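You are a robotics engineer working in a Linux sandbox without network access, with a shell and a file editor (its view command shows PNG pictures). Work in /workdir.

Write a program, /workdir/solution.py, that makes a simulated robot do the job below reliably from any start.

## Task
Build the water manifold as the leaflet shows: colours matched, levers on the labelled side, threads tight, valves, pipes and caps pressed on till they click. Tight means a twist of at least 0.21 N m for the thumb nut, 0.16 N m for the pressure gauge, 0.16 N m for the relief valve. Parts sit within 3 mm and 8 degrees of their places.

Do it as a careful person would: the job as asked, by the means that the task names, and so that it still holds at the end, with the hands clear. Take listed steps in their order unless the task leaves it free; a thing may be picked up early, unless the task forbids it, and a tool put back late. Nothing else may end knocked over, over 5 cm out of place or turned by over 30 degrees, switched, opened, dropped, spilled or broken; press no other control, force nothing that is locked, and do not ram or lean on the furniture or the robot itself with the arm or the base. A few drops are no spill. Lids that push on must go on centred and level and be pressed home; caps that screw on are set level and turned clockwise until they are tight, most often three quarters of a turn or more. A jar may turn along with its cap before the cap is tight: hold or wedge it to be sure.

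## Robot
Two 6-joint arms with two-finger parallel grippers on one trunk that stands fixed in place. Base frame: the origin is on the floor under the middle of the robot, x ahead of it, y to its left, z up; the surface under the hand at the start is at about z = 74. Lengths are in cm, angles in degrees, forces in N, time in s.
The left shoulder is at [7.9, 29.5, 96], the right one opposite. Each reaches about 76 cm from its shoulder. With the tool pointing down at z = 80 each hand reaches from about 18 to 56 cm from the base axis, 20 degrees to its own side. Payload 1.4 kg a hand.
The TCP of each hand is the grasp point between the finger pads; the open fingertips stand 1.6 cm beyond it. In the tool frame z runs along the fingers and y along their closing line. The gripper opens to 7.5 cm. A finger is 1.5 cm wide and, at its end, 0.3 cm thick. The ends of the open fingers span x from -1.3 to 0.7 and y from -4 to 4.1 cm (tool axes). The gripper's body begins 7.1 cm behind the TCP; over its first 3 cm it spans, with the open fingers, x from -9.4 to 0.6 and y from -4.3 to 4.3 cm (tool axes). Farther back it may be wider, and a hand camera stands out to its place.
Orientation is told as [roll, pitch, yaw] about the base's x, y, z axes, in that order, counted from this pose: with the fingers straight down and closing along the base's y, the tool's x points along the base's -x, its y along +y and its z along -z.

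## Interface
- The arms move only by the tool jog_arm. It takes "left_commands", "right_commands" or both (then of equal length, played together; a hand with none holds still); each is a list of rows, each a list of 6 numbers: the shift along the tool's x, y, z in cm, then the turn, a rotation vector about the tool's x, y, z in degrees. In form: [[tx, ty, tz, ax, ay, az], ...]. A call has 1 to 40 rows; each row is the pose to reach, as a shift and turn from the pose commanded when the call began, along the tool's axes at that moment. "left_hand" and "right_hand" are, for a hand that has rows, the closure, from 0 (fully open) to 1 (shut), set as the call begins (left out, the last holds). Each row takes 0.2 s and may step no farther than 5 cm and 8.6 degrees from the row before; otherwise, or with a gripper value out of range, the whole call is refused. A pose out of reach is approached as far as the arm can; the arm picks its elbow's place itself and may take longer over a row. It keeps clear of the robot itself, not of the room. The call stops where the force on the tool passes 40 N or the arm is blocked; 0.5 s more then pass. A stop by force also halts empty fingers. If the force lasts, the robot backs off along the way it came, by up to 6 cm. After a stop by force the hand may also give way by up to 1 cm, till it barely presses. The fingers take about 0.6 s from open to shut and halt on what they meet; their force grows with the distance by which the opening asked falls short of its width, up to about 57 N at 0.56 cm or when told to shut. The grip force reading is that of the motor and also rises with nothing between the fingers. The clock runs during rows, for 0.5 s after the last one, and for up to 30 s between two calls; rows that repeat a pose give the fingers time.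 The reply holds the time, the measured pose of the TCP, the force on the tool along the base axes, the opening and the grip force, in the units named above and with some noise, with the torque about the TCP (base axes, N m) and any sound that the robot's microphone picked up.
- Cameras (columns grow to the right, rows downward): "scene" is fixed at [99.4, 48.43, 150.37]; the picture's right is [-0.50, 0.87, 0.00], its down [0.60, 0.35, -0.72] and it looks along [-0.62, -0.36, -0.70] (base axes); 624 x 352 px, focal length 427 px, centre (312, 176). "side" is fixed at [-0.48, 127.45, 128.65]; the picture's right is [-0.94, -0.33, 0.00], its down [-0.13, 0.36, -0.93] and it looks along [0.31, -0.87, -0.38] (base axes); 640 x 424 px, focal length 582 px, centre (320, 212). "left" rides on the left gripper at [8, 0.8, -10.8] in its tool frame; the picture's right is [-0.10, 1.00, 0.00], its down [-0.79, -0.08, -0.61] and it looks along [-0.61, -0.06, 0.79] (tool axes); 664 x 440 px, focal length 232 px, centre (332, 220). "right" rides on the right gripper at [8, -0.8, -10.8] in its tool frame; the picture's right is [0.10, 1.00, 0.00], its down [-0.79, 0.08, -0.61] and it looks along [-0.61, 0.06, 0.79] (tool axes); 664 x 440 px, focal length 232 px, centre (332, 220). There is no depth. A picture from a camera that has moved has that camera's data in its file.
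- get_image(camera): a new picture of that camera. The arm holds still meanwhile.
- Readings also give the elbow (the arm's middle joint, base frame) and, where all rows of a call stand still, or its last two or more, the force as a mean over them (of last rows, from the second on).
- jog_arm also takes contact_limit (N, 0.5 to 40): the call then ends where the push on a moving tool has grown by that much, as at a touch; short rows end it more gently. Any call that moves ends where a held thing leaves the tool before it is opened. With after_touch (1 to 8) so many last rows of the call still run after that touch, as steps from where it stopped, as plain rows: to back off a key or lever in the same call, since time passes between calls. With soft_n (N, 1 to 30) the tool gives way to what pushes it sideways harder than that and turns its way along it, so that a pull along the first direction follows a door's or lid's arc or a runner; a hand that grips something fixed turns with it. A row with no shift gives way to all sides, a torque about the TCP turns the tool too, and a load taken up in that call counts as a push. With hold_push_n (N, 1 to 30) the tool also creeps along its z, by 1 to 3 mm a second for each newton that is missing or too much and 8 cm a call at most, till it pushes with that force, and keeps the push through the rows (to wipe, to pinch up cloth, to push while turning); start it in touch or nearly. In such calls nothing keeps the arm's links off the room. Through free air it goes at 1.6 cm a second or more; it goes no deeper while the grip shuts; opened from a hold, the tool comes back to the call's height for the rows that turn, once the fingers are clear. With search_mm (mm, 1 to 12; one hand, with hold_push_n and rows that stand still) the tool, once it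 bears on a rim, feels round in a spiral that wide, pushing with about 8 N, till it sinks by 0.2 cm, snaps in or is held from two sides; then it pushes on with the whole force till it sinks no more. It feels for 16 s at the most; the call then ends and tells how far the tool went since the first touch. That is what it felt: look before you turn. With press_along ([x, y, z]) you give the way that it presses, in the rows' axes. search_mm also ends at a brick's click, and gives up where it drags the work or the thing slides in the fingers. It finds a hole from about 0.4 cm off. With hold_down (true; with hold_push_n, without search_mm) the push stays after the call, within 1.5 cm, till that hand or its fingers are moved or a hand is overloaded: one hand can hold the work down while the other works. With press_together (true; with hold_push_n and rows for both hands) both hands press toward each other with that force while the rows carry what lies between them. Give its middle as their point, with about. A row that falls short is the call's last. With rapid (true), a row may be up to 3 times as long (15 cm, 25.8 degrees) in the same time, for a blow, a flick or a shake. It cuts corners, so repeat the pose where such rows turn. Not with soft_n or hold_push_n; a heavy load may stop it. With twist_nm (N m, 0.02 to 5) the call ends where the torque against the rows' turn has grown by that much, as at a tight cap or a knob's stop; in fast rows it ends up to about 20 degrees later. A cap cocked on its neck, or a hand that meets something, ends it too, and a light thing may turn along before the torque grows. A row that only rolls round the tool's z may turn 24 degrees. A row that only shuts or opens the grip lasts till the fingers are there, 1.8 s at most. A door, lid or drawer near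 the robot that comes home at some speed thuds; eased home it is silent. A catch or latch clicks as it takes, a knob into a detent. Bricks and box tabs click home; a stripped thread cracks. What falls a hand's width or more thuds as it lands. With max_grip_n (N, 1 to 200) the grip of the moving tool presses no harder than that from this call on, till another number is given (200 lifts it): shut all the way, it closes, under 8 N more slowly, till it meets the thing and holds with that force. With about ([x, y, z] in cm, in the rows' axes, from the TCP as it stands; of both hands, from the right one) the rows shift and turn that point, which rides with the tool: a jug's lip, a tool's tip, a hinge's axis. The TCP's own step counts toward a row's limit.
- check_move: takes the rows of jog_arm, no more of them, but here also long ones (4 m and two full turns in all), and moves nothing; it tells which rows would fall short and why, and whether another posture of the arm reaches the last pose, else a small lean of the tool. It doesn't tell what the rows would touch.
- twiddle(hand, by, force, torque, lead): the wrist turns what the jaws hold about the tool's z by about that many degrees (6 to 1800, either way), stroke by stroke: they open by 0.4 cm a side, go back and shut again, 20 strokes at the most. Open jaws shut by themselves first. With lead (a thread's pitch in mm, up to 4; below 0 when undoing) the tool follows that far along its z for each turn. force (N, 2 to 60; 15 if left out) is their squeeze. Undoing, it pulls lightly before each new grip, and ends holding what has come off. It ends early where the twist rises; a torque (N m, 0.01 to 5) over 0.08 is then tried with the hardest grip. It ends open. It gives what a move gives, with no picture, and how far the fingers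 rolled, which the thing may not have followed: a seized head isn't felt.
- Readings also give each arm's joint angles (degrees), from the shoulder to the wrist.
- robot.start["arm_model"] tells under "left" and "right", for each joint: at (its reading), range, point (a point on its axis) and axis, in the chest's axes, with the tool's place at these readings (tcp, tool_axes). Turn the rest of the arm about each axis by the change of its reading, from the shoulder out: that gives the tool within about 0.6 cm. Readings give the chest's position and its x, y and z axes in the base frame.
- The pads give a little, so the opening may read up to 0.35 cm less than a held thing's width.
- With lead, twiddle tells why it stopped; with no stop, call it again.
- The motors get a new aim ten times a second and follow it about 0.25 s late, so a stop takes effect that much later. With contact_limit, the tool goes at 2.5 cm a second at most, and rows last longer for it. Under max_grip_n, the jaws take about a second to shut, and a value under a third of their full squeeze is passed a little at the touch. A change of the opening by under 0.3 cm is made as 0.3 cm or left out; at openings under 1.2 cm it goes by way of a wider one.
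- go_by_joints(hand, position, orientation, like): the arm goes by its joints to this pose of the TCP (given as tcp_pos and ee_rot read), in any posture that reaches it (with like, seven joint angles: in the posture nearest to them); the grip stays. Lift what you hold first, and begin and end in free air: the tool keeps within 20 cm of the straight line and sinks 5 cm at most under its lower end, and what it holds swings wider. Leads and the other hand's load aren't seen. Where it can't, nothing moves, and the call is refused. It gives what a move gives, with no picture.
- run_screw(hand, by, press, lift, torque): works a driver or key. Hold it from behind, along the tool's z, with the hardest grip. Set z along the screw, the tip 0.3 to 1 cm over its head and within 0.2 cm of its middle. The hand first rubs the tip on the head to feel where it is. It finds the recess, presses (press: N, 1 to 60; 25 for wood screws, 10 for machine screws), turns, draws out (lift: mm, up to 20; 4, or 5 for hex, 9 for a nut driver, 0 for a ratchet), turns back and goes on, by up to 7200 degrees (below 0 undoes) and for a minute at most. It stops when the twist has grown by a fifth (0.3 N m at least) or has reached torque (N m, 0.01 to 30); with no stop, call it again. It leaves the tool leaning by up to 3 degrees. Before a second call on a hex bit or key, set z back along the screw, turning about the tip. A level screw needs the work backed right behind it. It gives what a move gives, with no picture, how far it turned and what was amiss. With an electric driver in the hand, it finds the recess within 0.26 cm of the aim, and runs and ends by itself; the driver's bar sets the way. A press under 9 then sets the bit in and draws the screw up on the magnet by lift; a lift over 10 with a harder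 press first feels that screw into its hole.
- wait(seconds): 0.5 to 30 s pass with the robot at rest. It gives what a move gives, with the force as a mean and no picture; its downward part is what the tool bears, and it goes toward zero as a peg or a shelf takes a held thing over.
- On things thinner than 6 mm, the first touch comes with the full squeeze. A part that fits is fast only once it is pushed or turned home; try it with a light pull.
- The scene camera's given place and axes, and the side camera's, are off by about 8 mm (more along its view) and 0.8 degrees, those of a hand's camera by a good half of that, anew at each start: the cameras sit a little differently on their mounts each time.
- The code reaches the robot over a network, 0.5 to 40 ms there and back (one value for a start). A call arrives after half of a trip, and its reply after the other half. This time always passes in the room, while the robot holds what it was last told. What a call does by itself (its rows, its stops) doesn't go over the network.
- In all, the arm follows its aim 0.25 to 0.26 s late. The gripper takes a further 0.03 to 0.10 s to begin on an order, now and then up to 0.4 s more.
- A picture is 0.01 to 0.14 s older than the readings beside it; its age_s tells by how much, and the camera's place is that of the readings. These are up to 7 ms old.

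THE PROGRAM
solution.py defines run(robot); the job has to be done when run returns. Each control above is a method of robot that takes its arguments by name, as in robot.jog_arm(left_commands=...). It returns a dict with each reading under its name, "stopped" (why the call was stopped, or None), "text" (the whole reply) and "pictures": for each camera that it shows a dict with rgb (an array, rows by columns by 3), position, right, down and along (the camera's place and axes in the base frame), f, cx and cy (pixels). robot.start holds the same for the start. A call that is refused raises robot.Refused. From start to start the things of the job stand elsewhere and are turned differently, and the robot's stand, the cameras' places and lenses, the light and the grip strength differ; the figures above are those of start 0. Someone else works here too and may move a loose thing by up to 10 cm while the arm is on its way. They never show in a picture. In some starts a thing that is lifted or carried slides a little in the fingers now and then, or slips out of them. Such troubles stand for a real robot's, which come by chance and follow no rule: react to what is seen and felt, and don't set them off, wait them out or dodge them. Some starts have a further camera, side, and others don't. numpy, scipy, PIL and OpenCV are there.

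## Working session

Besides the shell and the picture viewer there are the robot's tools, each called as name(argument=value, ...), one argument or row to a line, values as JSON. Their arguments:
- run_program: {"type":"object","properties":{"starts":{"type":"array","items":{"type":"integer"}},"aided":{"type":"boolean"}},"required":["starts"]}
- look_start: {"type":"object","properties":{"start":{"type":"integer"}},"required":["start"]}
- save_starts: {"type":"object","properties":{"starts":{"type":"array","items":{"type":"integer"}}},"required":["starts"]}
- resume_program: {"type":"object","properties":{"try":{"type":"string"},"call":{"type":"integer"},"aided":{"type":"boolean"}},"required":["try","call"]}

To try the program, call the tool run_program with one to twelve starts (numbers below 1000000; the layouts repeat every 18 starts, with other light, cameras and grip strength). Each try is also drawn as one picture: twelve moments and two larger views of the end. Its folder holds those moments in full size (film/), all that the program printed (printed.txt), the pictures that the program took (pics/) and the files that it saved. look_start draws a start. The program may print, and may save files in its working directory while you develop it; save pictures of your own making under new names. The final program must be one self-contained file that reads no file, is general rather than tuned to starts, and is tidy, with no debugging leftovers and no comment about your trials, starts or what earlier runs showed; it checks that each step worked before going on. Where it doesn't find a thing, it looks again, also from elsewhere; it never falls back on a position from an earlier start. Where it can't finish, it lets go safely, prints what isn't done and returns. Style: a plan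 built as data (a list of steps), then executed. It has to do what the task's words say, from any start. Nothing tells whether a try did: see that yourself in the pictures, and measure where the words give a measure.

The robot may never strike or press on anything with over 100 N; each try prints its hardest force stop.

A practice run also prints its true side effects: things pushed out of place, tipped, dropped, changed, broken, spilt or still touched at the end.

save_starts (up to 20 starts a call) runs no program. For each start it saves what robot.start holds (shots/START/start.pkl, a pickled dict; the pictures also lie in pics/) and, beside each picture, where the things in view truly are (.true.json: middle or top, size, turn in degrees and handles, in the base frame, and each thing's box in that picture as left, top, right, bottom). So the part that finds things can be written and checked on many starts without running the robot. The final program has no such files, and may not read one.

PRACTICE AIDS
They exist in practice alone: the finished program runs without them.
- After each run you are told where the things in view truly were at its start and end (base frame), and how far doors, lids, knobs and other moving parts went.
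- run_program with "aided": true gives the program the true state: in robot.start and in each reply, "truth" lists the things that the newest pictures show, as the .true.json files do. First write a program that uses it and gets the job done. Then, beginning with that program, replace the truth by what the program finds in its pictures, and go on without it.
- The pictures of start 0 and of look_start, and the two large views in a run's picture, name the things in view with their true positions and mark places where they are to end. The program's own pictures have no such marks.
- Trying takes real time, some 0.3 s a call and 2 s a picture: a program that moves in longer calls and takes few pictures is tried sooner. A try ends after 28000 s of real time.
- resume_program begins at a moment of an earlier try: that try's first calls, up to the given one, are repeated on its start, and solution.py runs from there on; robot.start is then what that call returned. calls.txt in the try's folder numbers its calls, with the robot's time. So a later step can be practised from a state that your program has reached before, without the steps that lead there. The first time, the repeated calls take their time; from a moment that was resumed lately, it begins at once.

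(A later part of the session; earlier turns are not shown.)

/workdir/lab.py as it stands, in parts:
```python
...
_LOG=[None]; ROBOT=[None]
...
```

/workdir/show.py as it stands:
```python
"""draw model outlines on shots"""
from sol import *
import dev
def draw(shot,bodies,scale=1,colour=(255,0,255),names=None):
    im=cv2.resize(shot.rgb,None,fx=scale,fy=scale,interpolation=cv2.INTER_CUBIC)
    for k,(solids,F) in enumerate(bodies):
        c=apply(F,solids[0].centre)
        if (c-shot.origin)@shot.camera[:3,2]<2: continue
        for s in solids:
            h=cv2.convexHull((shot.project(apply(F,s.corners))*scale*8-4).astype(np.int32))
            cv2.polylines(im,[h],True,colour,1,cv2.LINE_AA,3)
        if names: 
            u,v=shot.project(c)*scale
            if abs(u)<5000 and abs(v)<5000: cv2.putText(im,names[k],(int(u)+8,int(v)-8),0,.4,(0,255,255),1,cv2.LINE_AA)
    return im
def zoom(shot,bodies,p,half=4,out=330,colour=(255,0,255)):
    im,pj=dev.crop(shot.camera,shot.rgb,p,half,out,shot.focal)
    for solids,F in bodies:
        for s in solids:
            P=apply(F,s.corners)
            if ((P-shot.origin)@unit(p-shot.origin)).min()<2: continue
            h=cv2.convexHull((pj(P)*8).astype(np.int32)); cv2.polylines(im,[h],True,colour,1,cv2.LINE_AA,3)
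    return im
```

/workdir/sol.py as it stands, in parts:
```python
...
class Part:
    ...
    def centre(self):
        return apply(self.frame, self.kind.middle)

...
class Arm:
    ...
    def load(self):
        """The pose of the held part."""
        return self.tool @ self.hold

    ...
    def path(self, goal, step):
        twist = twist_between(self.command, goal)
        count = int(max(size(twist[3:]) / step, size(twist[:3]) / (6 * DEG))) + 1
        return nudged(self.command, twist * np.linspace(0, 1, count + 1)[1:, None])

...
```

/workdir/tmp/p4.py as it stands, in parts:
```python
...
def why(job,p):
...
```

```bash
cd /workdir && cat > tmp/q1.py <<'E'
import sys; sys.path.insert(0,'tmp')
from p4 import *
lab._LOG[0]=sys.stdout
n,job=load('runs/030_start61/ck_1935.pkl')
for p in job.scene.parts:
    if not p.mounted: print(p.kind.name,p.centre,p.unsure); why(job,p)
print(job.scene.plate[:3,3],{k:v[:3,3] for k,v in job.scene.trays.items()},[b[1][:3,3] for b in job.scene.leaflet])
E
./py tmp/q1.py; grep -E "found|survey|stale" runs/030_start61/dbg.txt | cut -c1-150 | head -40; grep -E "carry|TROUBLE" runs/030_start61/dbg.txt | cut -c1-120 | sed -n 18,36p
```

```text
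test cap [ 44.92 -21.24  75.4 ] False
test cap rel [ -4.85 -35.23   1.4 ] zrow [-0.  0.  1.] rests [array([0., 0., 1.]), array([-1.,  0.,  0.]), array([-0.,  0., -1.])]
   {('left', 2.66, ('tray-1',)): 2, ('left', 2.66, ('tray-1', 'pegs-1', 'test cap')): 1, ('left', 2.66, ('tray-1', 'test cap')): 1, ('right', 2.66, ('tray-1',)): 69, ('right', 2.66, ('tray-1', 'pegs-1', 'test cap')): 1, ('right', 2.66, ('tray-1', 'test cap')): 1, ('right', 2.66, ()): 160, ('right', 2.66, ('tray-1', 'pegs-1')): 1, ('right', 2.66, ('pegs-1',)): 1}
test cap [ 50.72 -37.09  75.25] False
test cap rel [  1.22 -50.97   1.25] zrow [-0. -0.  1.] rests [array([0., 0., 1.]), array([-1.,  0.,  0.]), array([-0.,  0., -1.])]
   {('right', 2.66, ()): 187, ('right', 2.66, ('tray-1',)): 4, ('right', 2.66, ('pegs-1',)): 5, ('right', 2.66, ('tray-1', 'pegs-1')): 1}
test cap [36.49 -8.1  75.11] False
test cap rel [-13.5  -22.23   1.11] zrow [-0.  0.  1.] rests [array([0., 0., 1.]), array([-1.,  0.,  0.]), array([-0.,  0., -1.])]
   {('left', 2.66, ('tray-1',)): 111, ('left', 2.66, ('tray-1', 'manifold bar', 'relief valve')): 2, ('left', 2.66, ('tray-1', 'manifold bar')): 1, ('left', 2.66, ('tray-1', 'relief valve')): 2, ('left', 2.66, ('tray-1', 'green lever valve', 'relief valve')): 1, ('right', 2.66, ('tray-1',)): 179, ('right', 2.66, ('tray-1', 'green lever valve', 'relief valve')): 1, ('right', 2.66, ('tray-1', 'green lever valve', 'relief valve', 'green pipe')): 1, ('right', 2.66, ('tray-1', 'relief valve')): 1, ('right', 2.66, ('tray-1', 'pegs-1')): 6}
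[50.37 13.9  74.  ] {1: array([45.37, 46.4 , 74.  ]), -1: array([ 44.37, -18.35,  74.  ])} [array([62.87,  6.9 , 74.  ])]
[120]   found manifold bar [34.66 15.7  76.12] 1.0 0.69 0.71
[120]   found red pipe [ 57.9  -36.63  75.07] 0.03 0.96 0.9
[120]   found pressure gauge [ 36.35 -13.35  77.  ] 1.0 0.57 0.88
[120]   found white lever valve [64.2  42.2  75.28] 0.0 0.75 0.79
[120]   found red lever valve [56.38 55.2  75.71] 0.0 0.76 0.65
[120]   found green lever valve [62.21 53.26 75.18] -0.0 0.77 0.73
[120]   found relief valve [ 36.03 -23.44  77.22] 1.0 0.79 0.88
[120]   found blue pipe [ 52.86 -15.82  77.86] 1.0 0.85 0.87
[120]   found white pipe [ 52.94 -10.2   77.86] 1.0 0.88 0.9
[120]   found blue lever valve [53.45 43.51 77.01] 1.0 0.76 0.82
[120]   found test cap [ 45.18 -21.33  75.65] 1.0 0.91 0.99
[120]   found test cap [ 50.77 -37.07  75.14] 1.0 0.84 0.99
[120]   found green pipe [ 52.59 -21.52  77.91] 1.0 0.96 0.81
[120]   found test cap [ 45.42 -10.08  75.51] 1.0 0.81 0.97
[120]   found test cap [36.46 -8.24 75.53] 1.0 0.83 0.88
[120]   found thumb nut [45.26 55.9  75.2 ] 1.0 0.88 0.69
[120]   found spacer sleeve [34.81 46.05 75.54] 1.0 0.67 0.98
[120]   found spacer sleeve [38.12 50.91 75.5 ] 1.0 0.71 0.92
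[120]   found thumb nut [44.44 47.48 75.21] 1.0 0.58 0.63
[120] survey 18 missing [] trays {1: array([ 0. , -5. , 32.5]), -1: array([  0.  ,  -6.  , -32.25])}
[181]   found spacer sleeve [37.95 45.63 75.56] 1.0 0.85 0.9
[181] survey 3 missing [] trays {1: array([ 0. , -5. , 32.5]), -1: array([  0.  ,  -6.  , -32.25])}
[1137]  carry green lever valve [62.07 53.11 75.26] -0.0 l w3.49 -40>-40 stop[35. 17.]
[1177]  carry green lever valve [35.25 13.98 75.17] 0.0 l w3.49 35>-55 stop[39.  5.]u
[1226]  carry green lever valve [42.69  4.6  76.5 ] 1.0 l w2.34 -15>-15
[1280]  carry blue pipe [ 52.86 -15.82  77.86] 1.0 l w1.8 -45>-45
[1488] TROUBLE pipe 1 the blue pipe does not find its way in 
[1517]  carry blue pipe [33.55  8.64 74.92] 0.03 l w1.8 33>-55
[1574] TROUBLE pipe 1 the blue pipe is not home yet 
[1574]  carry blue pipe [50.45 20.74 86.73] 1.0 l w1.8 -20>-20
[1608]  carry red pipe [ 57.9  -36.63  75.07] 0.03 r w6.9 -25>5 stop[32. 11.]
[1645]  carry red pipe [30.25  8.2  74.92] 0.03 l w1.8 38>-50
[1703]  carry white pipe [ 52.75 -10.16  77.72] 1.0 l w1.8 -40>-40
[1764]  carry green pipe [ 52.42 -21.26  77.58] 1.0 r w1.8 -40>-40
[1814] TROUBLE pipe 4 the green pipe is not home yet 
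[1814]  carry green pipe [50.21  7.26 86.82] 1.0 l w1.8 -25>-25
[1844]  carry test cap [ 45.6  -10.04  75.16] 1.0 r w2.66 0>0 stop[30. -1.]u
[1875]  carry test cap [30.12 -0.82 75.1 ] 1.0 l w2.66 -15>-15
[1935] TROUBLE cap 2 no hand can get at the test cap 
[1935] TROUBLE cap 2 no hand can get at the test cap 
[1935] TROUBLE cap 2 no hand can get at the test cap 
```

```bash
cd /workdir && cat > tmp/q1.py <<'E'
import sys; sys.path.insert(0,'tmp')
from p4 import *
lab._LOG[0]=sys.stdout
for run,n,name in [('030_start54',650,'cap'),('030_start65',633,'nut')]:
  n,job=load(f'runs/{run}/ck_{n}.pkl')
  for p in job.scene.parts:
    if not p.mounted and name in p.kind.name and p.frame[2,2]<.9: print(p.kind.name,p.centre,p.unsure); why(job,p)
  print(job.scene.plate[:3,3],[(p.kind.name,p.centre) for p in job.scene.parts if abs(p.centre[1])<15])
E
./py tmp/q1.py; grep -E "carry|TROUBLE|found|thud|TIME" runs/030_start55/dbg.txt | cut -c1-140 | sed -n 20,75p
```

```text
test cap [33.23  4.84 75.24] False
test cap rel [-12.93   0.37   1.24] zrow [-1.  0. -0.] rests [array([0., 0., 1.]), array([-1.,  0.,  0.]), array([-0.,  0., -1.])]
   {('left', 2.66, 'all'): 2, ('left', 2.66, ('trunk', 'manifold bar')): 1, ('left', 2.66, ('manifold bar',)): 28, ('left', 2.66, ('trunk', 'manifold bar', 'thumb nut')): 1, ('right', 2.66, 'all'): 3, ('right', 2.66, ('manifold bar',)): 9}
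[46.16  5.09 74.  ] [('manifold bar', array([30.55,  3.4 , 76.15])), ('pressure gauge', array([42.97, -4.15, 77.22])), ('thumb nut', array([26.34, -0.32, 74.86])), ('test cap', array([33.23,  4.84, 75.24]))]
thumb nut [44.86 -2.53 75.18] False
thumb nut rel [-5.78 -6.81  1.18] zrow [-0.72  0.    0.7 ] rests [array([0., 0., 1.]), array([-0.,  0., -1.]), array([-1.,  0.,  0.]), array([-0.72,  0.  ,  0.69])]
   {('left', 2.72, ('manifold bar', 'pressure gauge')): 7, ('left', 2.72, ('manifold bar', 'test cap', 'pressure gauge')): 1, ('left', 2.72, ('pressure gauge',)): 14, ('right', 2.72, ('manifold bar', 'pressure gauge')): 12, ('right', 2.72, ('pressure gauge',)): 64, ('right', 2.72, ('tray-1', 'pressure gauge')): 3, ('right', 2.72, ('tray-1', 'white pipe', 'pressure gauge')): 1, ('right', 2.72, ('white pipe', 'pressure gauge')): 1}
[50.41  4.47 74.  ] [('manifold bar', array([37.23,  3.35, 76.29])), ('test cap', array([41.94, 13.28, 75.04])), ('pressure gauge', array([46.98, -4.51, 77.34])), ('thumb nut', array([44.86, -2.53, 75.18]))]
[120]  carry spacer sleeve [16.62 38.94 75.47] 1.0 l w2.17 20>20
[124] TROUBLE spacer at the inlet end the spacer sleeve is not where it was 
[138]   found spacer sleeve [25.04 35.56 75.54] 1.0 0.73 0.88
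[138]  carry spacer sleeve [25.04 35.56 75.54] 1.0 l w2.17 10>10
[180]  carry spacer sleeve [15.12 43.47 75.02] 1.0 l w2.17 20>20
[226]  carry manifold bar [21.1  -3.8  76.26] 1.0 r w5.97 0>0
[277]  carry thumb nut [25.38 30.87 75.06] 1.0 l w2.72 15>15
[460]  carry thumb nut [28.69 38.79 75.15] 1.0 l w2.72 0>0 stop[25. -3.]u
[491]  carry thumb nut [25.28 -2.88 74.8 ] 1.0 r w2.72 15>15
[698]  carry pressure gauge [ 22.68 -26.25  76.91] 1.0 r w4.55 15>15 stop[24. -7.]u
[726]  carry pressure gauge [24.1  -7.49 76.21] 1.0 l w4.55 0>0
[792]  carry relief valve [ 25.28 -36.88  75.77] 0.11 r w5.58 12>12 SHOVE stop[ 25. -36.]
[805] TROUBLE relief valve the relief valve had to be pushed into the open first 
[821]   found relief valve [ 24.46 -34.96  75.7 ] 0.11 0.81 0.71
[821]  carry relief valve [ 24.46 -34.96  75.7 ] 0.11 r w5.58 26>-21 stop[27.  4.]
[856]  carry relief valve [26.43  1.63 75.34] 0.11 r w2.75 -44>40 stop[ 28. -16.]u
[863] TROUBLE relief valve the relief valve is not where it was 
[889]   found relief valve [26.52  1.5  75.36] 0.11 0.83 0.81
[889]  carry relief valve [26.52  1.5  75.36] 0.11 r w2.75 -44>40 stop[ 28. -16.]u
[922]  carry relief valve [ 27.86 -16.32  76.79] 1.0 r w2.75 0>0
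[1010]  carry blue lever valve [36.26 27.69 76.93] 1.0 l w3.42 0>0
[1068]  carry red lever valve [33.87 34.97 75.57] 0.0 l w3.49 -10>-10 stop[ 28. -19.]
[1110]  carry red lever valve [ 27.43 -16.41  75.17] 0.0 l w3.49 -45>45 stop[30. 29.]u
[1145]  carry red lever valve [29.55 28.73 76.9 ] 1.0 l w2.34 0>0
[1195]  carry white lever valve [36.62 22.34 77.14] 1.0 l w2.34 -5>-5
[1250]  carry green lever valve [46.32 37.43 75.06] 0.0 l w3.49 -10>-10 stop[ 28. -19.]
[1287]  carry green lever valve [ 27.67 -16.35  75.17] 0.0 l w3.49 -45>45 stop[30. 29.]u
[1332]  carry green lever valve [29.51 28.83 76.9 ] 1.0 l w2.34 -15>-15
[1381]  carry blue pipe [ 41.37 -31.31  77.72] 1.0 r w1.8 -15>-15
[1429]  carry red pipe [ 40.26 -50.2   75.29] 0.03 r w1.8 -48>40
[1513]    !! right None heard: thud [0.2 0.4 0.2]
[1516] TROUBLE pipe 2 the red pipe is not home yet 
[1516]  carry red pipe [36.    0.18 86.97] 1.0 l w1.8 -11>-10
[1523] TROUBLE pipe 2 the red pipe is not where it was 
[1523]  carry red pipe [35.81  0.19 86.97] 1.0 l w1.8 -10>-10
[1529] TROUBLE pipe 2 the red pipe is not where it was 
[1552]   found red pipe [43.67  0.49 74.9 ] 0.03 0.82 0.78
[1552]  carry red pipe [43.67  0.49 74.9 ] 0.03 l w6.9 -20>-5 stop[30. 33.]
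[1596]  carry red pipe [29.48 29.09 75.32] 0.03 r w1.8 -43>45
[1724]    !! right None heard: thud [ 1.5 -0.4 -0.4]
[1730] TROUBLE pipe 2 the red pipe is not on its place 
[1751]  carry white pipe [ 40.71 -25.56  78.31] 1.0 r w1.8 -5>-5
[1799]  carry green pipe [ 41.8  -36.85  78.  ] 1.0 r w1.8 -5>-5
[1914]   found red pipe [20.17  4.69 74.94] 0.03 0.89 0.77
[1914] TROUBLE pipe 2 no hand can get at the red pipe 
[1914] TROUBLE pipe 2 no hand can get at the red pipe 
[1914] TROUBLE pipe 2 no hand can get at the red pipe 
[1914] TROUBLE pipe 2 no hand can get at the red pipe 
[1914] TROUBLE pipe 2 no hand can get at the red pipe 
[1914] TROUBLE pipe 2 no hand can get at the red pipe 
[1914] TROUBLE pipe 2 no hand can get at the red pipe 
[1914] TROUBLE pipe 2 no hand can get at the red pipe 
```

```bash
cd /workdir && cat tmp/st3.py; ./py tmp/st3.py pipe 36 | cut -c1-170
```

```text
import glob,re,sys
pat=sys.argv[1]
for run in sorted(glob.glob('runs/02[68]_start*')+glob.glob('runs/03*_start*')):
    L=open(run+'/dbg.txt').read().split('\n'); idx=[i for i,l in enumerate(L) if ' carry ' in l or 'checkpoint' in l]+[len(L)]
    for a,b in zip(idx,idx[1:]):
        l=L[a]
        if ' carry ' not in l or not re.search(pat,l) or 'stop' in l or 'SHOVE' in l: continue
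        B=L[a:b]; g=re.search(r'([\d.-]+) ([lr]) w(\S+) (\S+)>(\S+)',l)
        if abs(int(g[5]))<int(sys.argv[2]): continue
        steps=[x for x in B if ' step ' in x]; T=[re.search(r'T\((\S+) (\S+) (\S+) t(\d+)',x) for x in steps]; T=[t for t in T if t]
        held=[re.search(r'held (\d+) (\S+)',x).groups() for x in B if re.search(r'held \d',x)]; w=[x.split()[-2 if 0 else 2] for x in B if ' shut ' in x]
        tr=[x[x.index('TROUBLE')+8:][:60] for x in B if 'TROUBLE' in x]
        print(run[5:8],run[-2:],l.split()[0],l.split()[2],g[2],g[3],g[4]+'>'+g[5],'shut',*w,'held',' '.join(h[0]+'/'+h[1] for h in held[:3]),'| steps',len(steps),'tilt',T and (T[0][4],T[-1][4]),'thud' if any('thud' in x for x in B) else '',*tr)
026 36 [1332] blue r 1.55 -45>-45 shut 2.09 pipe held  | steps 0 tilt []  pipe 1 the fingers did not shut on the blue pipe as they sho
026 36 [1348] red r 1.8 -33>55 shut 1.73 held 3/0.06 18/0.41 22/0.5 | steps 7 tilt ('1', '1')  pipe 2 the red pipe is not home yet
026 36 [1522] blue r 1.55 -45>-45 shut 1.87 held 70/0.8 69/0.78 70/0.8 | steps 6 tilt ('1', '1')  pipe 1 the blue pipe is not home yet
028 42 [1040] blue l 1.8 -40>-40 shut 1.9 held 77/0.61 104/0.85 107/0.88 | steps 6 tilt ('1', '1') 
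028 42 [1179] white r 1.8 33>-55 shut 1.67 held 133/0.92 102/0.7 106/0.74 | steps 13 tilt ('6', '5')  pipe 3 the white pipe is not home yet 
028 48 [1468] blue l 1.8 -40>-40 shut 2.14 held 111/0.85 111/0.86 114/0.88 | steps 5 tilt ('0', '0') 
028 48 [1562] red l 1.8 38>-50 shut 2.14 held 131/0.91 95/0.66 91/0.63 | steps 98 tilt ('0', '15')  pipe 2 the red pipe is not on its place 
028 50 [1203] blue r 1.8 -40>-40 shut 2.12 held 79/0.67 81/0.69 82/0.7 | steps 22 tilt ('3', '7')  pipe 1 the blue pipe is not home yet 
028 50 [1285] red r 1.8 33>-55 shut 2.14 held 120/0.92 109/0.84 113/0.88 | steps 47 tilt ('0', '1')  pipe 2 the red pipe is not home yet 
028 50 [1508] green r 1.8 38>-50 shut 2.14 held 120/0.94 109/0.86 95/0.75 | steps 6 tilt [] 
030 52 [1172] red r 1.8 33>-55 shut 1.75 held 71/0.58 113/0.83 109/0.84 | steps 5 tilt ('1', '1')  pipe 2 the red pipe is not home yet 
030 53 [1541] red l 1.8 38>-50 shut 2.13 held 126/0.97 86/0.61 50/0.38 | steps 6 tilt ('0', '1') 
030 54 [1011] blue r 1.8 -38>50 shut 1.68 held 38/0.9 25/0.61 | steps 6 tilt ('0', '0') 
030 55 [1429] red r 1.8 -48>40 shut 1.72 held 25/0.78 33/0.7 34/0.72 | steps 44 tilt ('7', '20') thud pipe 2 the red pipe is not home yet 
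030 55 [1596] red r 1.8 -43>45 shut 1.69 held 12/0.27 8/0.19 25/0.53 | steps 61 tilt ('10', '2') thud pipe 2 the red pipe is not on its place 
030 56 [1269] blue l 1.8 -45>-45 shut 1.96 held 95/0.78 102/0.83 94/0.76 | steps 5 tilt ('2', '2') 
030 56 [1356] red l 1.8 38>-50 shut 2.21 held 130/0.94 116/0.83 93/0.67 | steps 123 tilt ('1', '3')  pipe 2 the red pipe does not find its way in 
030 57 [1134] red r 1.8 38>-50 shut 2.11 held 117/0.8 117/0.8 128/0.88 | steps 6 tilt ('0', '0')  pipe 2 the red pipe is not home yet 
030 57 [1212] white r 1.8 -40>-40 shut 1.67 held 99/0.83 99/0.82 101/0.83 | steps 25 tilt ('4', '6')  pipe 3 the white pipe is not home yet 
030 57 [1313] green r 1.8 -40>-40 shut 1.89 held 88/0.73 80/0.67 89/0.74 | steps 33 tilt [] 
030 58 [1007] blue r 1.8 -38>50 shut 1.68 held 38/0.88 32/0.78 | steps 4 tilt ('0', '1') 
030 59 [1438] red r 1.8 33>-55 shut 2.15 held 124/0.92 105/0.78 101/0.74 | steps 11 tilt ('0', '8')  pipe 2 the red pipe is not home yet 
030 59 [1612] green r 1.8 28>-60 shut 2.15 held 114/0.84 118/0.88 119/0.89 | steps 32 tilt []  pipe 4 the green pipe is not on its place 
030 61 [1280] blue l 1.8 -45>-45 shut 1.94 held 102/0.78 95/0.73 89/0.68 | steps 155 tilt ('2', '91')  pipe 1 the blue pipe does not find its way in 
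030 61 [1517] blue l 1.8 33>-55 shut 2.2 held 151/0.94 126/0.77 134/0.82 | steps 6 tilt ('0', '1')  pipe 1 the blue pipe is not home yet 
030 61 [1645] red l 1.8 38>-50 shut 2.2 held 149/0.95 134/0.86 132/0.84 | steps 7 tilt ('1', '0') 
030 61 [1703] white l 1.8 -40>-40 shut 1.98 held 83/0.67 74/0.6 73/0.59 | steps 13 tilt ('2', '2') 
030 61 [1764] green r 1.8 -40>-40 shut 2.11 held 92/0.74 95/0.77 93/0.75 | steps 15 tilt []  pipe 4 the green pipe is not home yet 
030 63 [1655] red r 1.55 -43>45 shut 1.48 held 60/0.7 25/0.29 29/0.33 | steps 9 tilt ('0', '1')  pipe 2 the red pipe is not home yet 
030 63 [1781] green r 1.55 -33>55 shut 1.48 held 65/0.71 71/0.79 70/0.77 | steps 61 tilt []  pipe 4 the green pipe is not home yet 
030 65 [1174] blue r 1.8 33>-55 shut 2.2 held 138/0.9 138/0.88 | steps 4 tilt ('1', '0') 
030 69 [1715] blue l 1.8 33>-55 shut 2.13 held 120/0.88 120/0.88 120/0.88 | steps 6 tilt ('1', '0')  pipe 1 the blue pipe is not home yet 
030 69 [1801] red r 1.8 13>-75 shut 2.13 held 134/0.86 104/0.68 79/0.51 | steps 5 tilt ('1', '1')  pipe 2 the red pipe is not home yet 
```

```bash
cd /workdir && for k in "lever" "cap" "nut|spacer" "gauge|relief"; do ./py tmp/st3.py "$k" 31 | cut -c1-150 | grep -v "^026"; echo; done; cat > tmp/st4.py <<'E'
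import glob,re,sys,collections
S=collections.defaultdict(list)
for run in sorted(sum([glob.glob(f'runs/{r}_start*') for r in sys.argv[1:]],[])):
    L=open(run+'/dbg.txt').read().split('\n'); idx=[i for i,l in enumerate(L) if ' carry ' in l or 'checkpoint' in l]+[len(L)]
    if any('DROP' in l for l in L): continue
    for a,b in zip(idx,idx[1:]):
        l=L[a]
        if ' carry ' not in l or 'stop' in l or 'SHOVE' in l: continue
        g=re.search(r'carry (.*?) \[.*? ([lr]) w(\S+) (\S+)>(\S+)',l); B=L[a:b]
        n=sum(' step ' in x for x in B)
        if n: S[g[1].split()[-1]+('' if 'relief' not in g[1] else 'R'),abs(int(g[5]))>35].append(n)
for k,v in sorted(S.items()): print(k,len(v),sorted(v)[len(v)//2],sorted(v)[-12:])
E
./py tmp/st4.py 028 030
```

```text
030 54 [945] red l 3.49 -45>45 shut 3.45 held 64/0.7 26/0.28 | steps 5 tilt ('1', '1') 
030 58 [937] red l 3.49 -45>45 shut 3.44 held 46/0.52 33/0.38 | steps 4 tilt ('2', '1') 

028 42 [1435] test l 2.66 -35>-35 shut 2.58 held 50/1.0 49/0.98 46/0.92 | steps 10 tilt ('1', '1') 
028 50 [1555] test l 2.66 -35>-35 shut 2.59 held 46/1.0 42/0.91 34/0.74 | steps 5 tilt ('0', '0') 

028 44 [218] spacer l 2.17 -35>-35 shut 1.98 held 37/1.0 37/1.0 37/1.0 | steps 6 tilt ('1', '0') 
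028 46 [160] spacer l 2.17 -35>-35 shut held  | steps 0 tilt []  spacer at the far end the left arm was stopped: a row fell s
028 46 [166] spacer l 2.17 -40>-40 shut held  | steps 0 tilt []  spacer at the far end the left arm was stopped: a row fell s
028 46 [172] spacer l 2.17 -35>-35 shut held  | steps 0 tilt []  spacer at the far end the left arm was stopped: a row fell s
028 47 [165] spacer l 2.17 -40>-40 shut 1.98 held 35/1.0 31/0.86 33/0.92 | steps 6 tilt ('1', '1') 
028 49 [157] spacer l 2.17 -35>-35 shut 2.02 held 22/0.59 37/1.0 36/1.0 | steps 7 tilt ('1', '2') 
028 50 [174] spacer l 2.17 -35>-35 shut 2.09 held 38/1.0 37/1.0 37/1.0 | steps 13 tilt ('0', '1') 
028 51 [173] spacer l 2.17 -40>-40 shut held  | steps 0 tilt []  spacer at the far end the left arm was stopped: stopped in r
028 51 [187] spacer l 2.17 -35>-35 shut 2.1 held 37/1.0 37/1.0 35/0.95 | steps 6 tilt ('1', '2') 
030 52 [160] spacer l 2.17 -35>-35 shut 1.97 held 38/1.0 38/1.0 38/1.0 | steps 6 tilt ('0', '0') 
030 53 [268] spacer l 2.17 -40>-40 shut held  | steps 0 tilt []  spacer at the far end the left arm was stopped: a row fell s
030 53 [285] spacer l 2.17 -40>-40 shut held  | steps 0 tilt []  spacer at the far end the left arm was stopped: a row fell s
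030 57 [164] spacer l 2.17 -35>-35 shut 1.96 held 37/1.0 37/1.0 37/1.0 | steps 7 tilt ('1', '1') 

028 50 [681] pressure l 4.55 -35>-35 shut 4.5 held 119/0.8 95/0.63 104/0.69 | steps 6 tilt [] 

('bar', False) 21 7 [7, 7, 7, 7, 7, 7, 7, 8, 8, 8, 8, 9]
('cap', False) 33 5 [6, 6, 6, 6, 6, 6, 6, 6, 6, 6, 10, 11]
('gauge', False) 17 6 [6, 6, 6, 6, 6, 9, 11, 13, 22, 23, 35, 42]
('nut', False) 37 11 [21, 21, 22, 25, 27, 29, 29, 35, 38, 97, 166, 176]
('pipe', False) 25 6 [6, 6, 6, 6, 6, 6, 7, 14, 16, 16, 19, 25]
('pipe', True) 27 13 [15, 22, 25, 32, 33, 44, 47, 61, 61, 98, 123, 155]
('sleeve', False) 37 6 [6, 6, 6, 6, 6, 7, 7, 9, 10, 11, 13, 34]
('sleeve', True) 1 6 [6]
('valve', False) 52 6 [7, 7, 7, 7, 7, 9, 13, 14, 16, 16, 21, 27]
('valveR', False) 14 17 [6, 6, 6, 7, 11, 17, 18, 20, 26, 28, 31, 39]
```

```bash
cd /workdir && cat > tmp/q1.py <<'E'
import sys; sys.path.insert(0,'tmp')
from p4 import *
lab._LOG[0]=sys.stdout
for run,n,name in [('030_start55',1914,'red pipe')]:
  n,job=load(f'runs/{run}/ck_{n}.pkl')
  for p in job.scene.parts:
    if not p.mounted and name in p.kind.name and p.frame[2,2]<.9: print(p.kind.name,p.centre,p.frame[:3,2],p.unsure); why(job,p)
  print(job.scene.plate[:3,3],job.scene.trunk[:3,3])
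E
./py tmp/q1.py; cat runs/030_start*/dbg.txt | grep TROUBLE | grep -v "drop " | sed 's/^\[[0-9]*\] TROUBLE //; s/^[a-z]* [0-9] //; s/^.* end //; s/blue\|red\|white\|green/X/' | sort | uniq -c | sort -rn
```

```text
red pipe [20.17  4.69 74.94] [-0.93  0.36  0.03] False
red pipe rel [-15.18   8.03   0.94] zrow [-0.87  0.5   0.03] rests [array([0., 0., 1.]), array([-0.87,  0.5 ,  0.03])]
   {('left', 1.8, 'all'): 16, ('left', 1.55, 'all'): 13, ('left', 1.55, ('red lever valve', 'white lever valve', 'blue lever valve', 'blue pipe', 'white pipe')): 1, ('left', 1.55, ('manifold bar', 'red lever valve', 'white lever valve', 'blue lever valve', 'blue pipe', 'white pipe')): 1, ('left', 1.55, ('manifold bar', 'red lever valve', 'white lever valve', 'blue lever valve', 'blue pipe', 'white pipe', 'green pipe')): 1, ('left', 1.55, ('manifold bar', 'green lever valve', 'red lever valve', 'white lever valve', 'blue lever valve', 'blue pipe', 'white pipe', 'green pipe')): 1, ('left', 6.9, 'all'): 23, ('right', 1.8, 'all'): 25, ('right', 1.55, 'all'): 19, ('right', 1.55, ('blue lever valve', 'blue pipe')): 1, ('right', 1.55, ('red lever valve', 'blue lever valve', 'blue pipe')): 2, ('right', 1.55, ('manifold bar', 'red lever valve', 'white lever valve', 'blue lever valve', 'pressure gauge', 'blue pipe')): 1, ('right', 1.55, ('manifold bar', 'red lever valve', 'white lever valve', 'blue lever valve', 'pressure gauge', 'blue pipe', 'white pipe')): 2, ('right', 6.9, 'all'): 13}
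[36.03 -1.87 74.  ] [ 2.02 -3.8  -0.  ]
     36 no hand can get at the test cap 
     11 the X pipe is not home yet 
      8 no hand can get at the X pipe 
      7 the X lever valve is not where it was 
      4 the left arm was stopped: a row fell short 
      4 the fingers do not get down to the spacer sleeve 
      3 the spacer sleeve is not where it was 
      3 the fingers do not get down to the X lever valve 
      2 the X pipe is not where it was 
      2 the X pipe is not on its place 
      2 the X pipe does not find its way in 
      2 relief valve the relief valve is not where it was 
      2 no X pipe is to be seen 
      1 the thumb nut does not find its way in 
      1 the test cap is not where it was 
      1 the right arm cannot reach [42.8 21.3 94.3] 
      1 the X pipe had to be pushed into the open first 
      1 the X lever valve slipped out of the right hand 
      1 the X lever valve had to be pushed into the open first 
      1 relief valve the relief valve had to be pushed into the open first 
```

```bash
cd /workdir && cat > tmp/st5.py <<'E'
import glob,re,sys,collections,numpy as np
np.set_printoptions(precision=2,suppress=True,linewidth=200)
S=collections.defaultdict(list)
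for run in sorted(sum([glob.glob(f'runs/{r}_start*') for r in sys.argv[2:]],[])):
    L=open(run+'/dbg.txt').read().split('\n'); idx=[i for i,l in enumerate(L) if ' carry ' in l or 'checkpoint' in l]+[len(L)]
    if any('DROP' in l for l in L): continue
    for a,b in zip(idx,idx[1:]):
        l=L[a]
        if ' carry ' not in l or 'stop' in l or 'SHOVE' in l: continue
        g=re.search(r'carry (.*?) \[.*? ([lr]) w(\S+) (\S+)>(\S+)',l); B=L[a:b]
        n=sum(' step ' in x for x in B); I=[x for x in B if 'is in?' in x]
        if n and I:
            v=np.array(re.search(r'is in\? \[(.*)\]',I[-1])[1].split(),float); k=g[1].split()[-1]+('' if 'relief' not in g[1] else 'R')
            S[k,g[2]].append(np.r_[v[3:6],n,int(g[5])])
            if re.search(sys.argv[1],k): print(run[5:],l.split()[0],g[2],g[5],n,v)
for k,v in sorted(S.items()): v=np.array(v); print(k,len(v),'mean',v.mean(0),'std',v.std(0))
E
./py tmp/st5.py nut 028 030; W=150 ./lg 030_start69 520 620 "track\|held up" | sed -n 1,45p
```

```text
030_start52 [247] l -20 5 [ 0.23  0.26 -0.06 -0.   -0.    0.69]
030_start52 [429] r 10 6 [ 0.03 -0.65 -0.07  0.23  0.04  0.66]
030_start53 [456] l 20 11 [-0.94 -0.8  -0.27 -0.08 -0.06  0.72]
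030_start53 [676] r 10 11 [ 0.7  -0.19  0.01 -0.09  0.05  0.71]
030_start55 [277] l 15 6 [ 0.18  0.28 -0.01 -0.04 -0.1   0.67]
030_start55 [491] r 15 21 [ 1.11  0.08 -0.24  0.03 -0.15  0.56]
030_start56 [265] l 10 97 [-1.57 -0.74 -0.76  0.21 -0.15  1.47]
030_start56 [563] l -20 18 [-0.22  0.03 -0.42  0.1  -0.11  0.38]
030_start57 [260] l -20 5 [-0.05 -0.47 -0.02  0.01 -0.09  0.61]
030_start57 [420] r 10 38 [ 0.19  0.85 -0.17  0.2  -0.06  0.61]
030_start59 [323] l 10 6 [-0.26  0.04 -0.46 -0.05 -0.14  0.89]
030_start59 [442] l -5 7 [-0.46 -0.57 -0.16  0.02 -0.08  0.68]
030_start61 [303] l 5 9 [ 0.17  0.11 -0.47 -0.03  0.07  0.74]
030_start61 [467] r -20 12 [ 0.17 -0.08  0.13 -0.12 -0.12  0.83]
030_start63 [281] l -20 6 [-0.42 -0.25 -0.    0.04 -0.15  0.54]
030_start63 [487] r 10 21 [ 0.88 -0.63 -0.45 -0.06 -0.16  0.65]
030_start69 [321] l 5 6 [ 0.04  0.   -0.7  -0.02 -0.01  0.57]
030_start69 [738] r 15 21 [ 0.86  0.57 -0.2  -0.07  0.08  0.74]
('bar', 'l') 5 mean [-0.02  0.18  0.15  6.8  -6.  ] std [0.07 0.07 0.1  0.75 4.9 ]
('bar', 'r') 4 mean [ 0.04 -0.19  0.08  7.5  -3.75] std [0.03 0.06 0.08 0.5  6.5 ]
('cap', 'l') 8 mean [  0.12  -0.04   0.06   5.12 -13.12] std [0.05 0.05 0.07 0.33 3.48]
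('cap', 'r') 17 mean [  0.09   0.07   0.09   5.71 -16.18] std [0.08 0.06 0.06 1.45 7.38]
('gauge', 'l') 4 mean [  0.04  -0.07   0.59  10.   -10.  ] std [ 0.05  0.11  0.08  7.52 10.  ]
('gauge', 'r') 5 mean [ -0.01  -0.01   0.66  14.   -18.  ] std [ 0.08  0.15  0.06 10.92 10.3 ]
('nut', 'l') 11 mean [ 0.01 -0.07  0.72 16.   -1.82] std [ 0.08  0.07  0.27 25.87 14.97]
('nut', 'r') 7 mean [ 0.02 -0.05  0.68 18.57  7.14] std [ 0.13  0.09  0.08  9.66 11.29]
('pipe', 'l') 10 mean [  0.14  -0.02   0.06   6.4  -39.  ] std [ 0.09  0.1   0.08  2.33 14.97]
('pipe', 'r') 27 mean [  0.03   0.01   0.25  15.63 -16.67] std [ 0.12  0.11  0.24 16.35 31.94]
('sleeve', 'l') 15 mean [ 0.13 -0.06  0.02  8.13 -6.  ] std [ 0.07  0.1   0.08  7.05 16.35]
('sleeve', 'r') 3 mean [ 0.15  0.05  0.11  7.33 -5.  ] std [0.06 0.07 0.12 2.62 0.  ]
('valve', 'l') 27 mean [ 0.03 -0.01  0.89  7.15 -8.89] std [0.06 0.07 0.14 3.64 8.2 ]
('valve', 'r') 9 mean [  0.01   0.     0.92  10.11 -11.67] std [0.06 0.1  0.15 7.11 5.27]
('valveR', 'r') 9 mean [ 0.13  0.15  0.58 13.89 -7.78] std [ 0.12  0.11  0.1  11.36  8.53]
[520] held 41 0.93 [0.08 -0.11 -0.2 -0.13 0. -0.05] | other 21 [0.06 -20.04 -0.17 -0.67 0. 0.2 ] 2.65
[523] held 19 0.43 [0.03 -0.02 -0.07 -0.01 -0. -0. ] | other 35 [0.02 29.82 -0.03 0.46 0. -0.2 ] 2.65
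[523] mount 298 384 [-0.02 0.29 -0.1 -0.05 -0.03 0.07]
[527] held 31 0.63 [0. -0.14 -0.03 0.01 -0. -0. ] | other 36 [0.02 -0.64 -0.08 0.03 0. -0.04] 2.65
[527] mount 211 298 [0.22 -0.25 0.18 0.01 0.04 0.13]
[533] step [0. 0.] [-0.06 -0.4 -0.01 0.09 0.02 2.88] push -0.28 F[5. 2. -0.] T(0.2 -15.2 5.6 t29 y-143)
[534] step [0. 0.] [-0.06 -0.4 -0.01 -0.04 0.02 2.62] push -0.24 F[2. 0. -1.] T(0.1 -15.2 5.3 t29 y-143)
[535] step [0. 0.] [0.04 -0.79 0.01 0.12 0.05 2.51] push 0.18 F[-1. -0. 0.] T(0.2 -15.2 5.2 t29 y-143)
[536] step [0. 0.] [0.04 -0.79 -0.03 0.08 0.06 2.38] push 0.17 F[1. -0. 1.] T(0.2 -15.2 5.1 t29 y-143)
[537] step [0. 0.] [0.13 -0.96 0.04 0.07 0.06 2.37] push 0.29 F[1. 2. 4.] T(0.2 -15.2 5.1 t29 y-143)
[538] step [0. 0.] [0.13 -0.96 0.04 0.08 0.07 2.35] push 0.57 F[3. 0. 6.] T(0.2 -15.2 5.1 t29 y-143)
[539] step [0. 0.] [0.18 -1.26 0.1 0.07 0.03 2.38] push 0.72 F[2. 2. 4.] T(0.2 -15.2 5.1 t29 y-143)
[540] step [0. 0.] [0.27 -1.43 0.06 0.07 0.04 2.37] push 0.69 F[2. 0. 4.] T(0.2 -15.2 5.1 t29 y-143)
[541] step [0. 0.] [0.32 -1.74 0.13 0.07 0.03 2.38] push 0.7 F[2. 1. 6.] T(0.2 -15.2 5.1 t30 y-143)
[542] step [0. 0.] [0.28 -1.65 0.1 0.06 0.02 2.37] push 0.69 F[2. 0. 4.] T(0.2 -15.2 5.1 t30 y-143)
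[543] step [-0.04 -0.02] [0.32 -1.74 0.08 0.07 0.03 2.36] push 0.69 F[2. 1. 4.] T(0.2 -15.2 5.1 t30 y-143)
[544] step [0.02 -0.06] [0.32 -1.74 0.11 0.07 0.03 2.36] push 0.7 F[2. 1. 6.] T(0.2 -15.2 5.1 t30 y-143)
[545] step [0.08 -0.01] [0.32 -1.74 0.15 0.06 0.03 2.34] push 0.68 F[2. 1. 6.] T(0.2 -15.2 5.1 t30 y-143)
[546] step [0.07 0.07] [0.37 -1.82 0.14 0.07 0.04 2.36] push 0.72 F[5. 1. 6.] T(0.2 -15.2 5.1 t30 y-143)
[547] step [-0.01 0.11] [0.37 -2.04 0.18 0.08 0.02 2.41] push 0.74 F[6. 2. 3.] T(0.2 -15.2 5.1 t30 y-143)
[548] step [-0.09 0.08] [0.42 -2.12 0.18 0.06 0.02 2.36] push 0.65 F[4. 1. 6.] T(0.2 -15.2 5.2 t30 y-143)
[549] step [-0.13 0.01] [0.52 -2.3 0.08 0.04 0.03 2.34] push 0.67 F[-2. -1. 5.] T(0.2 -15.2 5.2 t30 y-143)
[550] step [-0.11 -0.08] [0.62 -2.69 0.03 0.03 0.01 2.36] push 0.71 F[3. 1. 5.] T(0.2 -15.2 5.2 t30 y-143)
[551] step [-0.05 -0.13] [0.76 -3.16 0.03 0.03 0.04 2.4 ] push 0.73 F[6. 1. 4.] T(0.2 -15.2 5.2 t30 y-143)
[552] step [0.03 -0.15] [0.71 -3.08 0.13 0.01 0.01 2.37] push 0.67 F[1. 1. 5.] T(0.2 -15.2 5.2 t30 y-143)
[553] step [0.11 -0.12] [0.71 -3.08 0.13 0.03 -0.01 2.37] push 0.7 F[0. 0. 4.] T(0.2 -15.2 5.2 t30 y-143)
[554] step [0.16 -0.05] [0.66 -2.99 0.2 -0.03 -0.04 2.37] push 0.71 F[-0. -1. 4.] T(0.1 -15.2 5.2 t30 y-143)
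[555] step [0.17 0.04] [0.64 -2.34 0.27 -0.12 -0.06 2.37] push 0.71 F[-4. -1. 3.] T(0.0 -15.3 5.2 t30 y-143)
[556] step [0.14 0.12] [0.54 -1.95 0.25 -0.11 -0.05 2.36] push 0.7 F[-3. -1. 4.] T(0.0 -15.3 5.2 t29 y-143)
[557] step [0.07 0.17] [0.35 -1.39 0.19 -0.23 -0.1 2.34] push 0.7 F[-5. -2. 5.] T(-0.1 -15.3 5.1 t29 y-143)
[558] step [-0.01 0.19] [0.21 -0.92 0.12 -0.22 -0.09 2.35] push 0.72 F[-4. -0. 4.] T(-0.1 -15.3 5.1 t29 y-143)
[559] step [-0.09 0.18] [0.11 -0.53 0.14 -0.23 -0.01 2.36] push 0.72 F[-3. -1. 5.] T(-0.1 -15.3 5.1 t29 y-143)
[560] step [-0.16 0.13] [0.07 -0.66 0.15 -0.11 0.01 2.37] push 0.71 F[-4. -2. 4.] T(0.0 -15.3 5.1 t29 y-143)
[561] step [-0.2 0.05] [0.04 -0.79 0.07 -0.07 0.03 2.38] push 0.7 F[-2. -2. 4.] T(0.1 -15.3 5.1 t29 y-143)
[562] step [-0.21 -0.03] [0.04 -0.79 0.07 -0.07 0.04 2.38] push 0.7 F[2. 0. 6.] T(0.1 -15.3 5.1 t29 y-143)
[563] step [-0.19 -0.11] [0.05 -1.01 0.03 -0.07 0.02 2.38] push 0.7 F[1. -1. 5.] T(0.1 -15.3 5.1 t29 y-143)
[564] step [-0.14 -0.18] [0.09 -1.1 0.05 -0.07 0.02 2.38] push 0.69 F[2. 1. 6.] T(0.1 -15.3 5.1 t29 y-143)
[565] step [-0.06 -0.22] [0.12 -1.18 0.28 -0.03 0. 2.36] push 0.68 F[1. 1. 5.] T(0.1 -15.3 5.1 t29 y-143)
[566] step [0.02 -0.23] [0.24 -1.21 0.4 -0.03 -0.03 2.35] push 0.69 F[2. 2. 7.] T(0.1 -15.3 5.1 t29 y-142)
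[567] step [0.1 -0.22] [0.37 -1.25 0.43 -0.06 -0.06 2.35] push 0.7 F[0. 2. 5.] T(0.1 -15.3 5.1 t29 y-142)
[568] step [0.17 -0.17] [0.62 -1.1 0.54 -0.03 -0.1 2.34] push 0.7 F[-1. 1. 4.] T(0.1 -15.3 5.1 t29 y-142)
[569] step [0.23 -0.1 ] [0.56 -0.79 0.58 -0.02 -0.09 2.33] push 0.7 F[-7. -2. 4.] T(0.1 -15.3 5.1 t29 y-142)
[570] step [0.25 -0.02] [0.59 -0.66 0.66 0.07 -0.06 2.34] push 0.71 F[-4. -0. 4.] T(0.2 -15.3 5.1 t29 y-142)
[571] step [0.25 0.06] [0.5 -0.48 0.62 0.24 -0.05 2.37] push 0.73 F[-1. 1. 4.] T(0.3 -15.2 5.1 t28 y-142)
[572] step [0.22 0.14] [0.5 -0.48 0.62 0.25 -0.06 2.35] push 0.68 F[-4. 0. 6.] T(0.3 -15.2 5.1 t28 y-142)
```

```bash
cd /workdir && ls runs/030_start69/z_05* runs/030_start69/z_06* ; W=190 ./lg 030_start69 500 524 "xxx"; W=190 ./lg 030_start69 585 745 "step"; cat tmp/v1.py; ./py tmp/v1.py 030_start69 3 520:r:nut 523:r:nut 527:r:nut 2>&1 | tail -3
```

```text
runs/030_start69/z_0510.png
runs/030_start69/z_0523.png
runs/030_start69/z_0527.png
runs/030_start69/z_0595.png
runs/030_start69/z_0659.png
[500] sink [-0.32 -0.3 -0.2 0.14 -0.1 -0.38] push 0.29 F[-2. 4. 3.] T(-17.1 -6.0 0.0 t1 y-23)
[501] sink [0.16 0.08 -0.2 0.15 -0.12 -0.39] push 0.5 F[-2. 3. 3.] T(-17.1 -6.0 0.0 t1 y-23)
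[502] sink [0.33 0.17 -0.3 0.18 -0.15 -0.4 ] push 0.49 F[-3. 4. 3.] T(-17.0 -6.0 0.0 t1 y-23)
[503] sink [0.37 0.31 -0.31 0.19 -0.16 -0.4 ] push 0.5 F[-2. 2. 2.] T(-17.0 -6.0 0.0 t1 y-23)
[506] carry thumb nut [29.16 -7.18 74.8 ] 1.0 r w2.72 15>15
[510] track thumb nut 0.8 0.84 49 [0. 0.01 0. -0.23 -0.01 0.03]
[514] track thumb nut 0.48 0.63 77 [0. -0.01 -0. -0.01 0.07 -0.07]
[515] down [-0.22 0.07 0.26 -0.06 -0.02 0.01] open 5.41 F[4. 3. -1.]
[516] shut 2.65 2.72 [-0.22 0.08 0.06 0.02 -0.05 0.14]
[520] held 41 0.93 [0.08 -0.11 -0.2 -0.13 0. -0.05] | other 21 [0.06 -20.04 -0.17 -0.67 0. 0.2 ] 2.65
[523] held 19 0.43 [0.03 -0.02 -0.07 -0.01 -0. -0. ] | other 35 [0.02 29.82 -0.03 0.46 0. -0.2 ] 2.65
[523] mount 298 384 [-0.02 0.29 -0.1 -0.05 -0.03 0.07]
[591] held 37 0.76 [-0.02 -0.11 -0.02 -0.01 -0. -0.02] | other 36 [-0.02 -0.28 -0.05 0.01 -0. -0.04] 2.65
[591] mount 220 342 [0.35 -0.35 0.21 0.01 0.05 0.17]
[595] held 33 0.67 [-0.03 -0.24 0.08 0. -0.01 -0.02] | other 35 [0. -0.98 0.09 0.03 -0.02 -0.1 ] 2.65
[595] mount 214 296 [0.32 -0.33 0.13 0.06 -0.04 0.15]
[656] held 33 0.67 [0.06 -0.08 -0.05 -0.03 -0.01 -0.02] | other 33 [0.07 -0.15 0.03 -0.03 -0.01 -0.03] 2.65
[656] mount 210 343 [0.42 -0.39 0.3 0.03 0.06 0.19]
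[659] held 37 0.76 [-0.09 -0.2 0.07 -0. 0. -0.03] | other 32 [-0. -0.11 -0. -0.12 -0.01 0.18] 2.65
[659] mount 212 310 [0.31 -0.2 0.2 0.01 0.04 0.14]
[715] TROUBLE thumb nut at the far end the thumb nut does not find its way in 
[719] held 14 0.28 [0. -0.17 0.02 0.05 0. 0.02] | other 24 [-0.06 25.35 -0.03 0.33 0.01 0.26] 2.52
[725] sink [0.26 -0.21 0.15 0.09 -0.06 -0.63] push 0.01 F[-0. -0. 1.] T(-17.2 -6.1 -0.1 t6 y51)
[726] sink [0.26 -0.21 0.15 0.09 -0.05 -0.65] push 0.48 F[-1. -2. 6.] T(-17.2 -6.1 -0.1 t6 y51)
[729] checkpoint == thumb nut at the far end sim 928.5
[738] found thumb nut [28.33 -6.65 74.69] 1.0 0.93 0.91
[738] examined thumb nut [28.33 -6.65 74.69] tilt 0 TRUE [28.2, -7.0, 74.8] tilt 0
[738] carry thumb nut [28.33 -6.65 74.69] 1.0 r w2.72 15>15
[741] track thumb nut 0.83 0.86 50 [-0. -0. -0. -0.07 -0.05 0.06]
import sys; sys.path.insert(0,'tmp')
from gap import *
import show,cv2,dev
def views(run,items,half=7,px=420):
    run='runs/'+run; ims=[]
    for n,side,name in items:
        job=at(run,n); arm=job.arms[side=='r']; arm.held=None; lab._LOG[0]=open('/dev/null','w'); sc=job.scene
        sh,T=replay_shot(run,max(x[0] for x in dev.shots(run) if x[0]<=n),arm)
        P=apply(arm.tool,Z*4) if name is None else min([p for p in sc.parts if name in p.kind.name],key=lambda p:size(p.centre-arm.tool[:3,3])).centre
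        ims.append(np.vstack([show.zoom(sh,[],P,half,px),show.zoom(sh,sc.fixtures()+sc.bodies(),P,half,px)]))
    cv2.imwrite('tmp/a.png',np.hstack(ims)[:,:,::-1])
if __name__=='__main__':
    views(sys.argv[1],[(int(a.split(':')[0]),a.split(':')[1],(a.split(':')+[None])[2]) for a in sys.argv[3:]],float(sys.argv[2]))
```

```bash
cd /workdir && ./py - <<'E'
import cv2,numpy as np
r='runs/030_start69/'
cv2.imwrite('tmp/b.png',np.vstack([np.hstack([cv2.imread(r+f'z_{n}.png') for n in p]) for p in (('0523','0527'),('0595','0659'))]))
E
```

```text
(no output)
```

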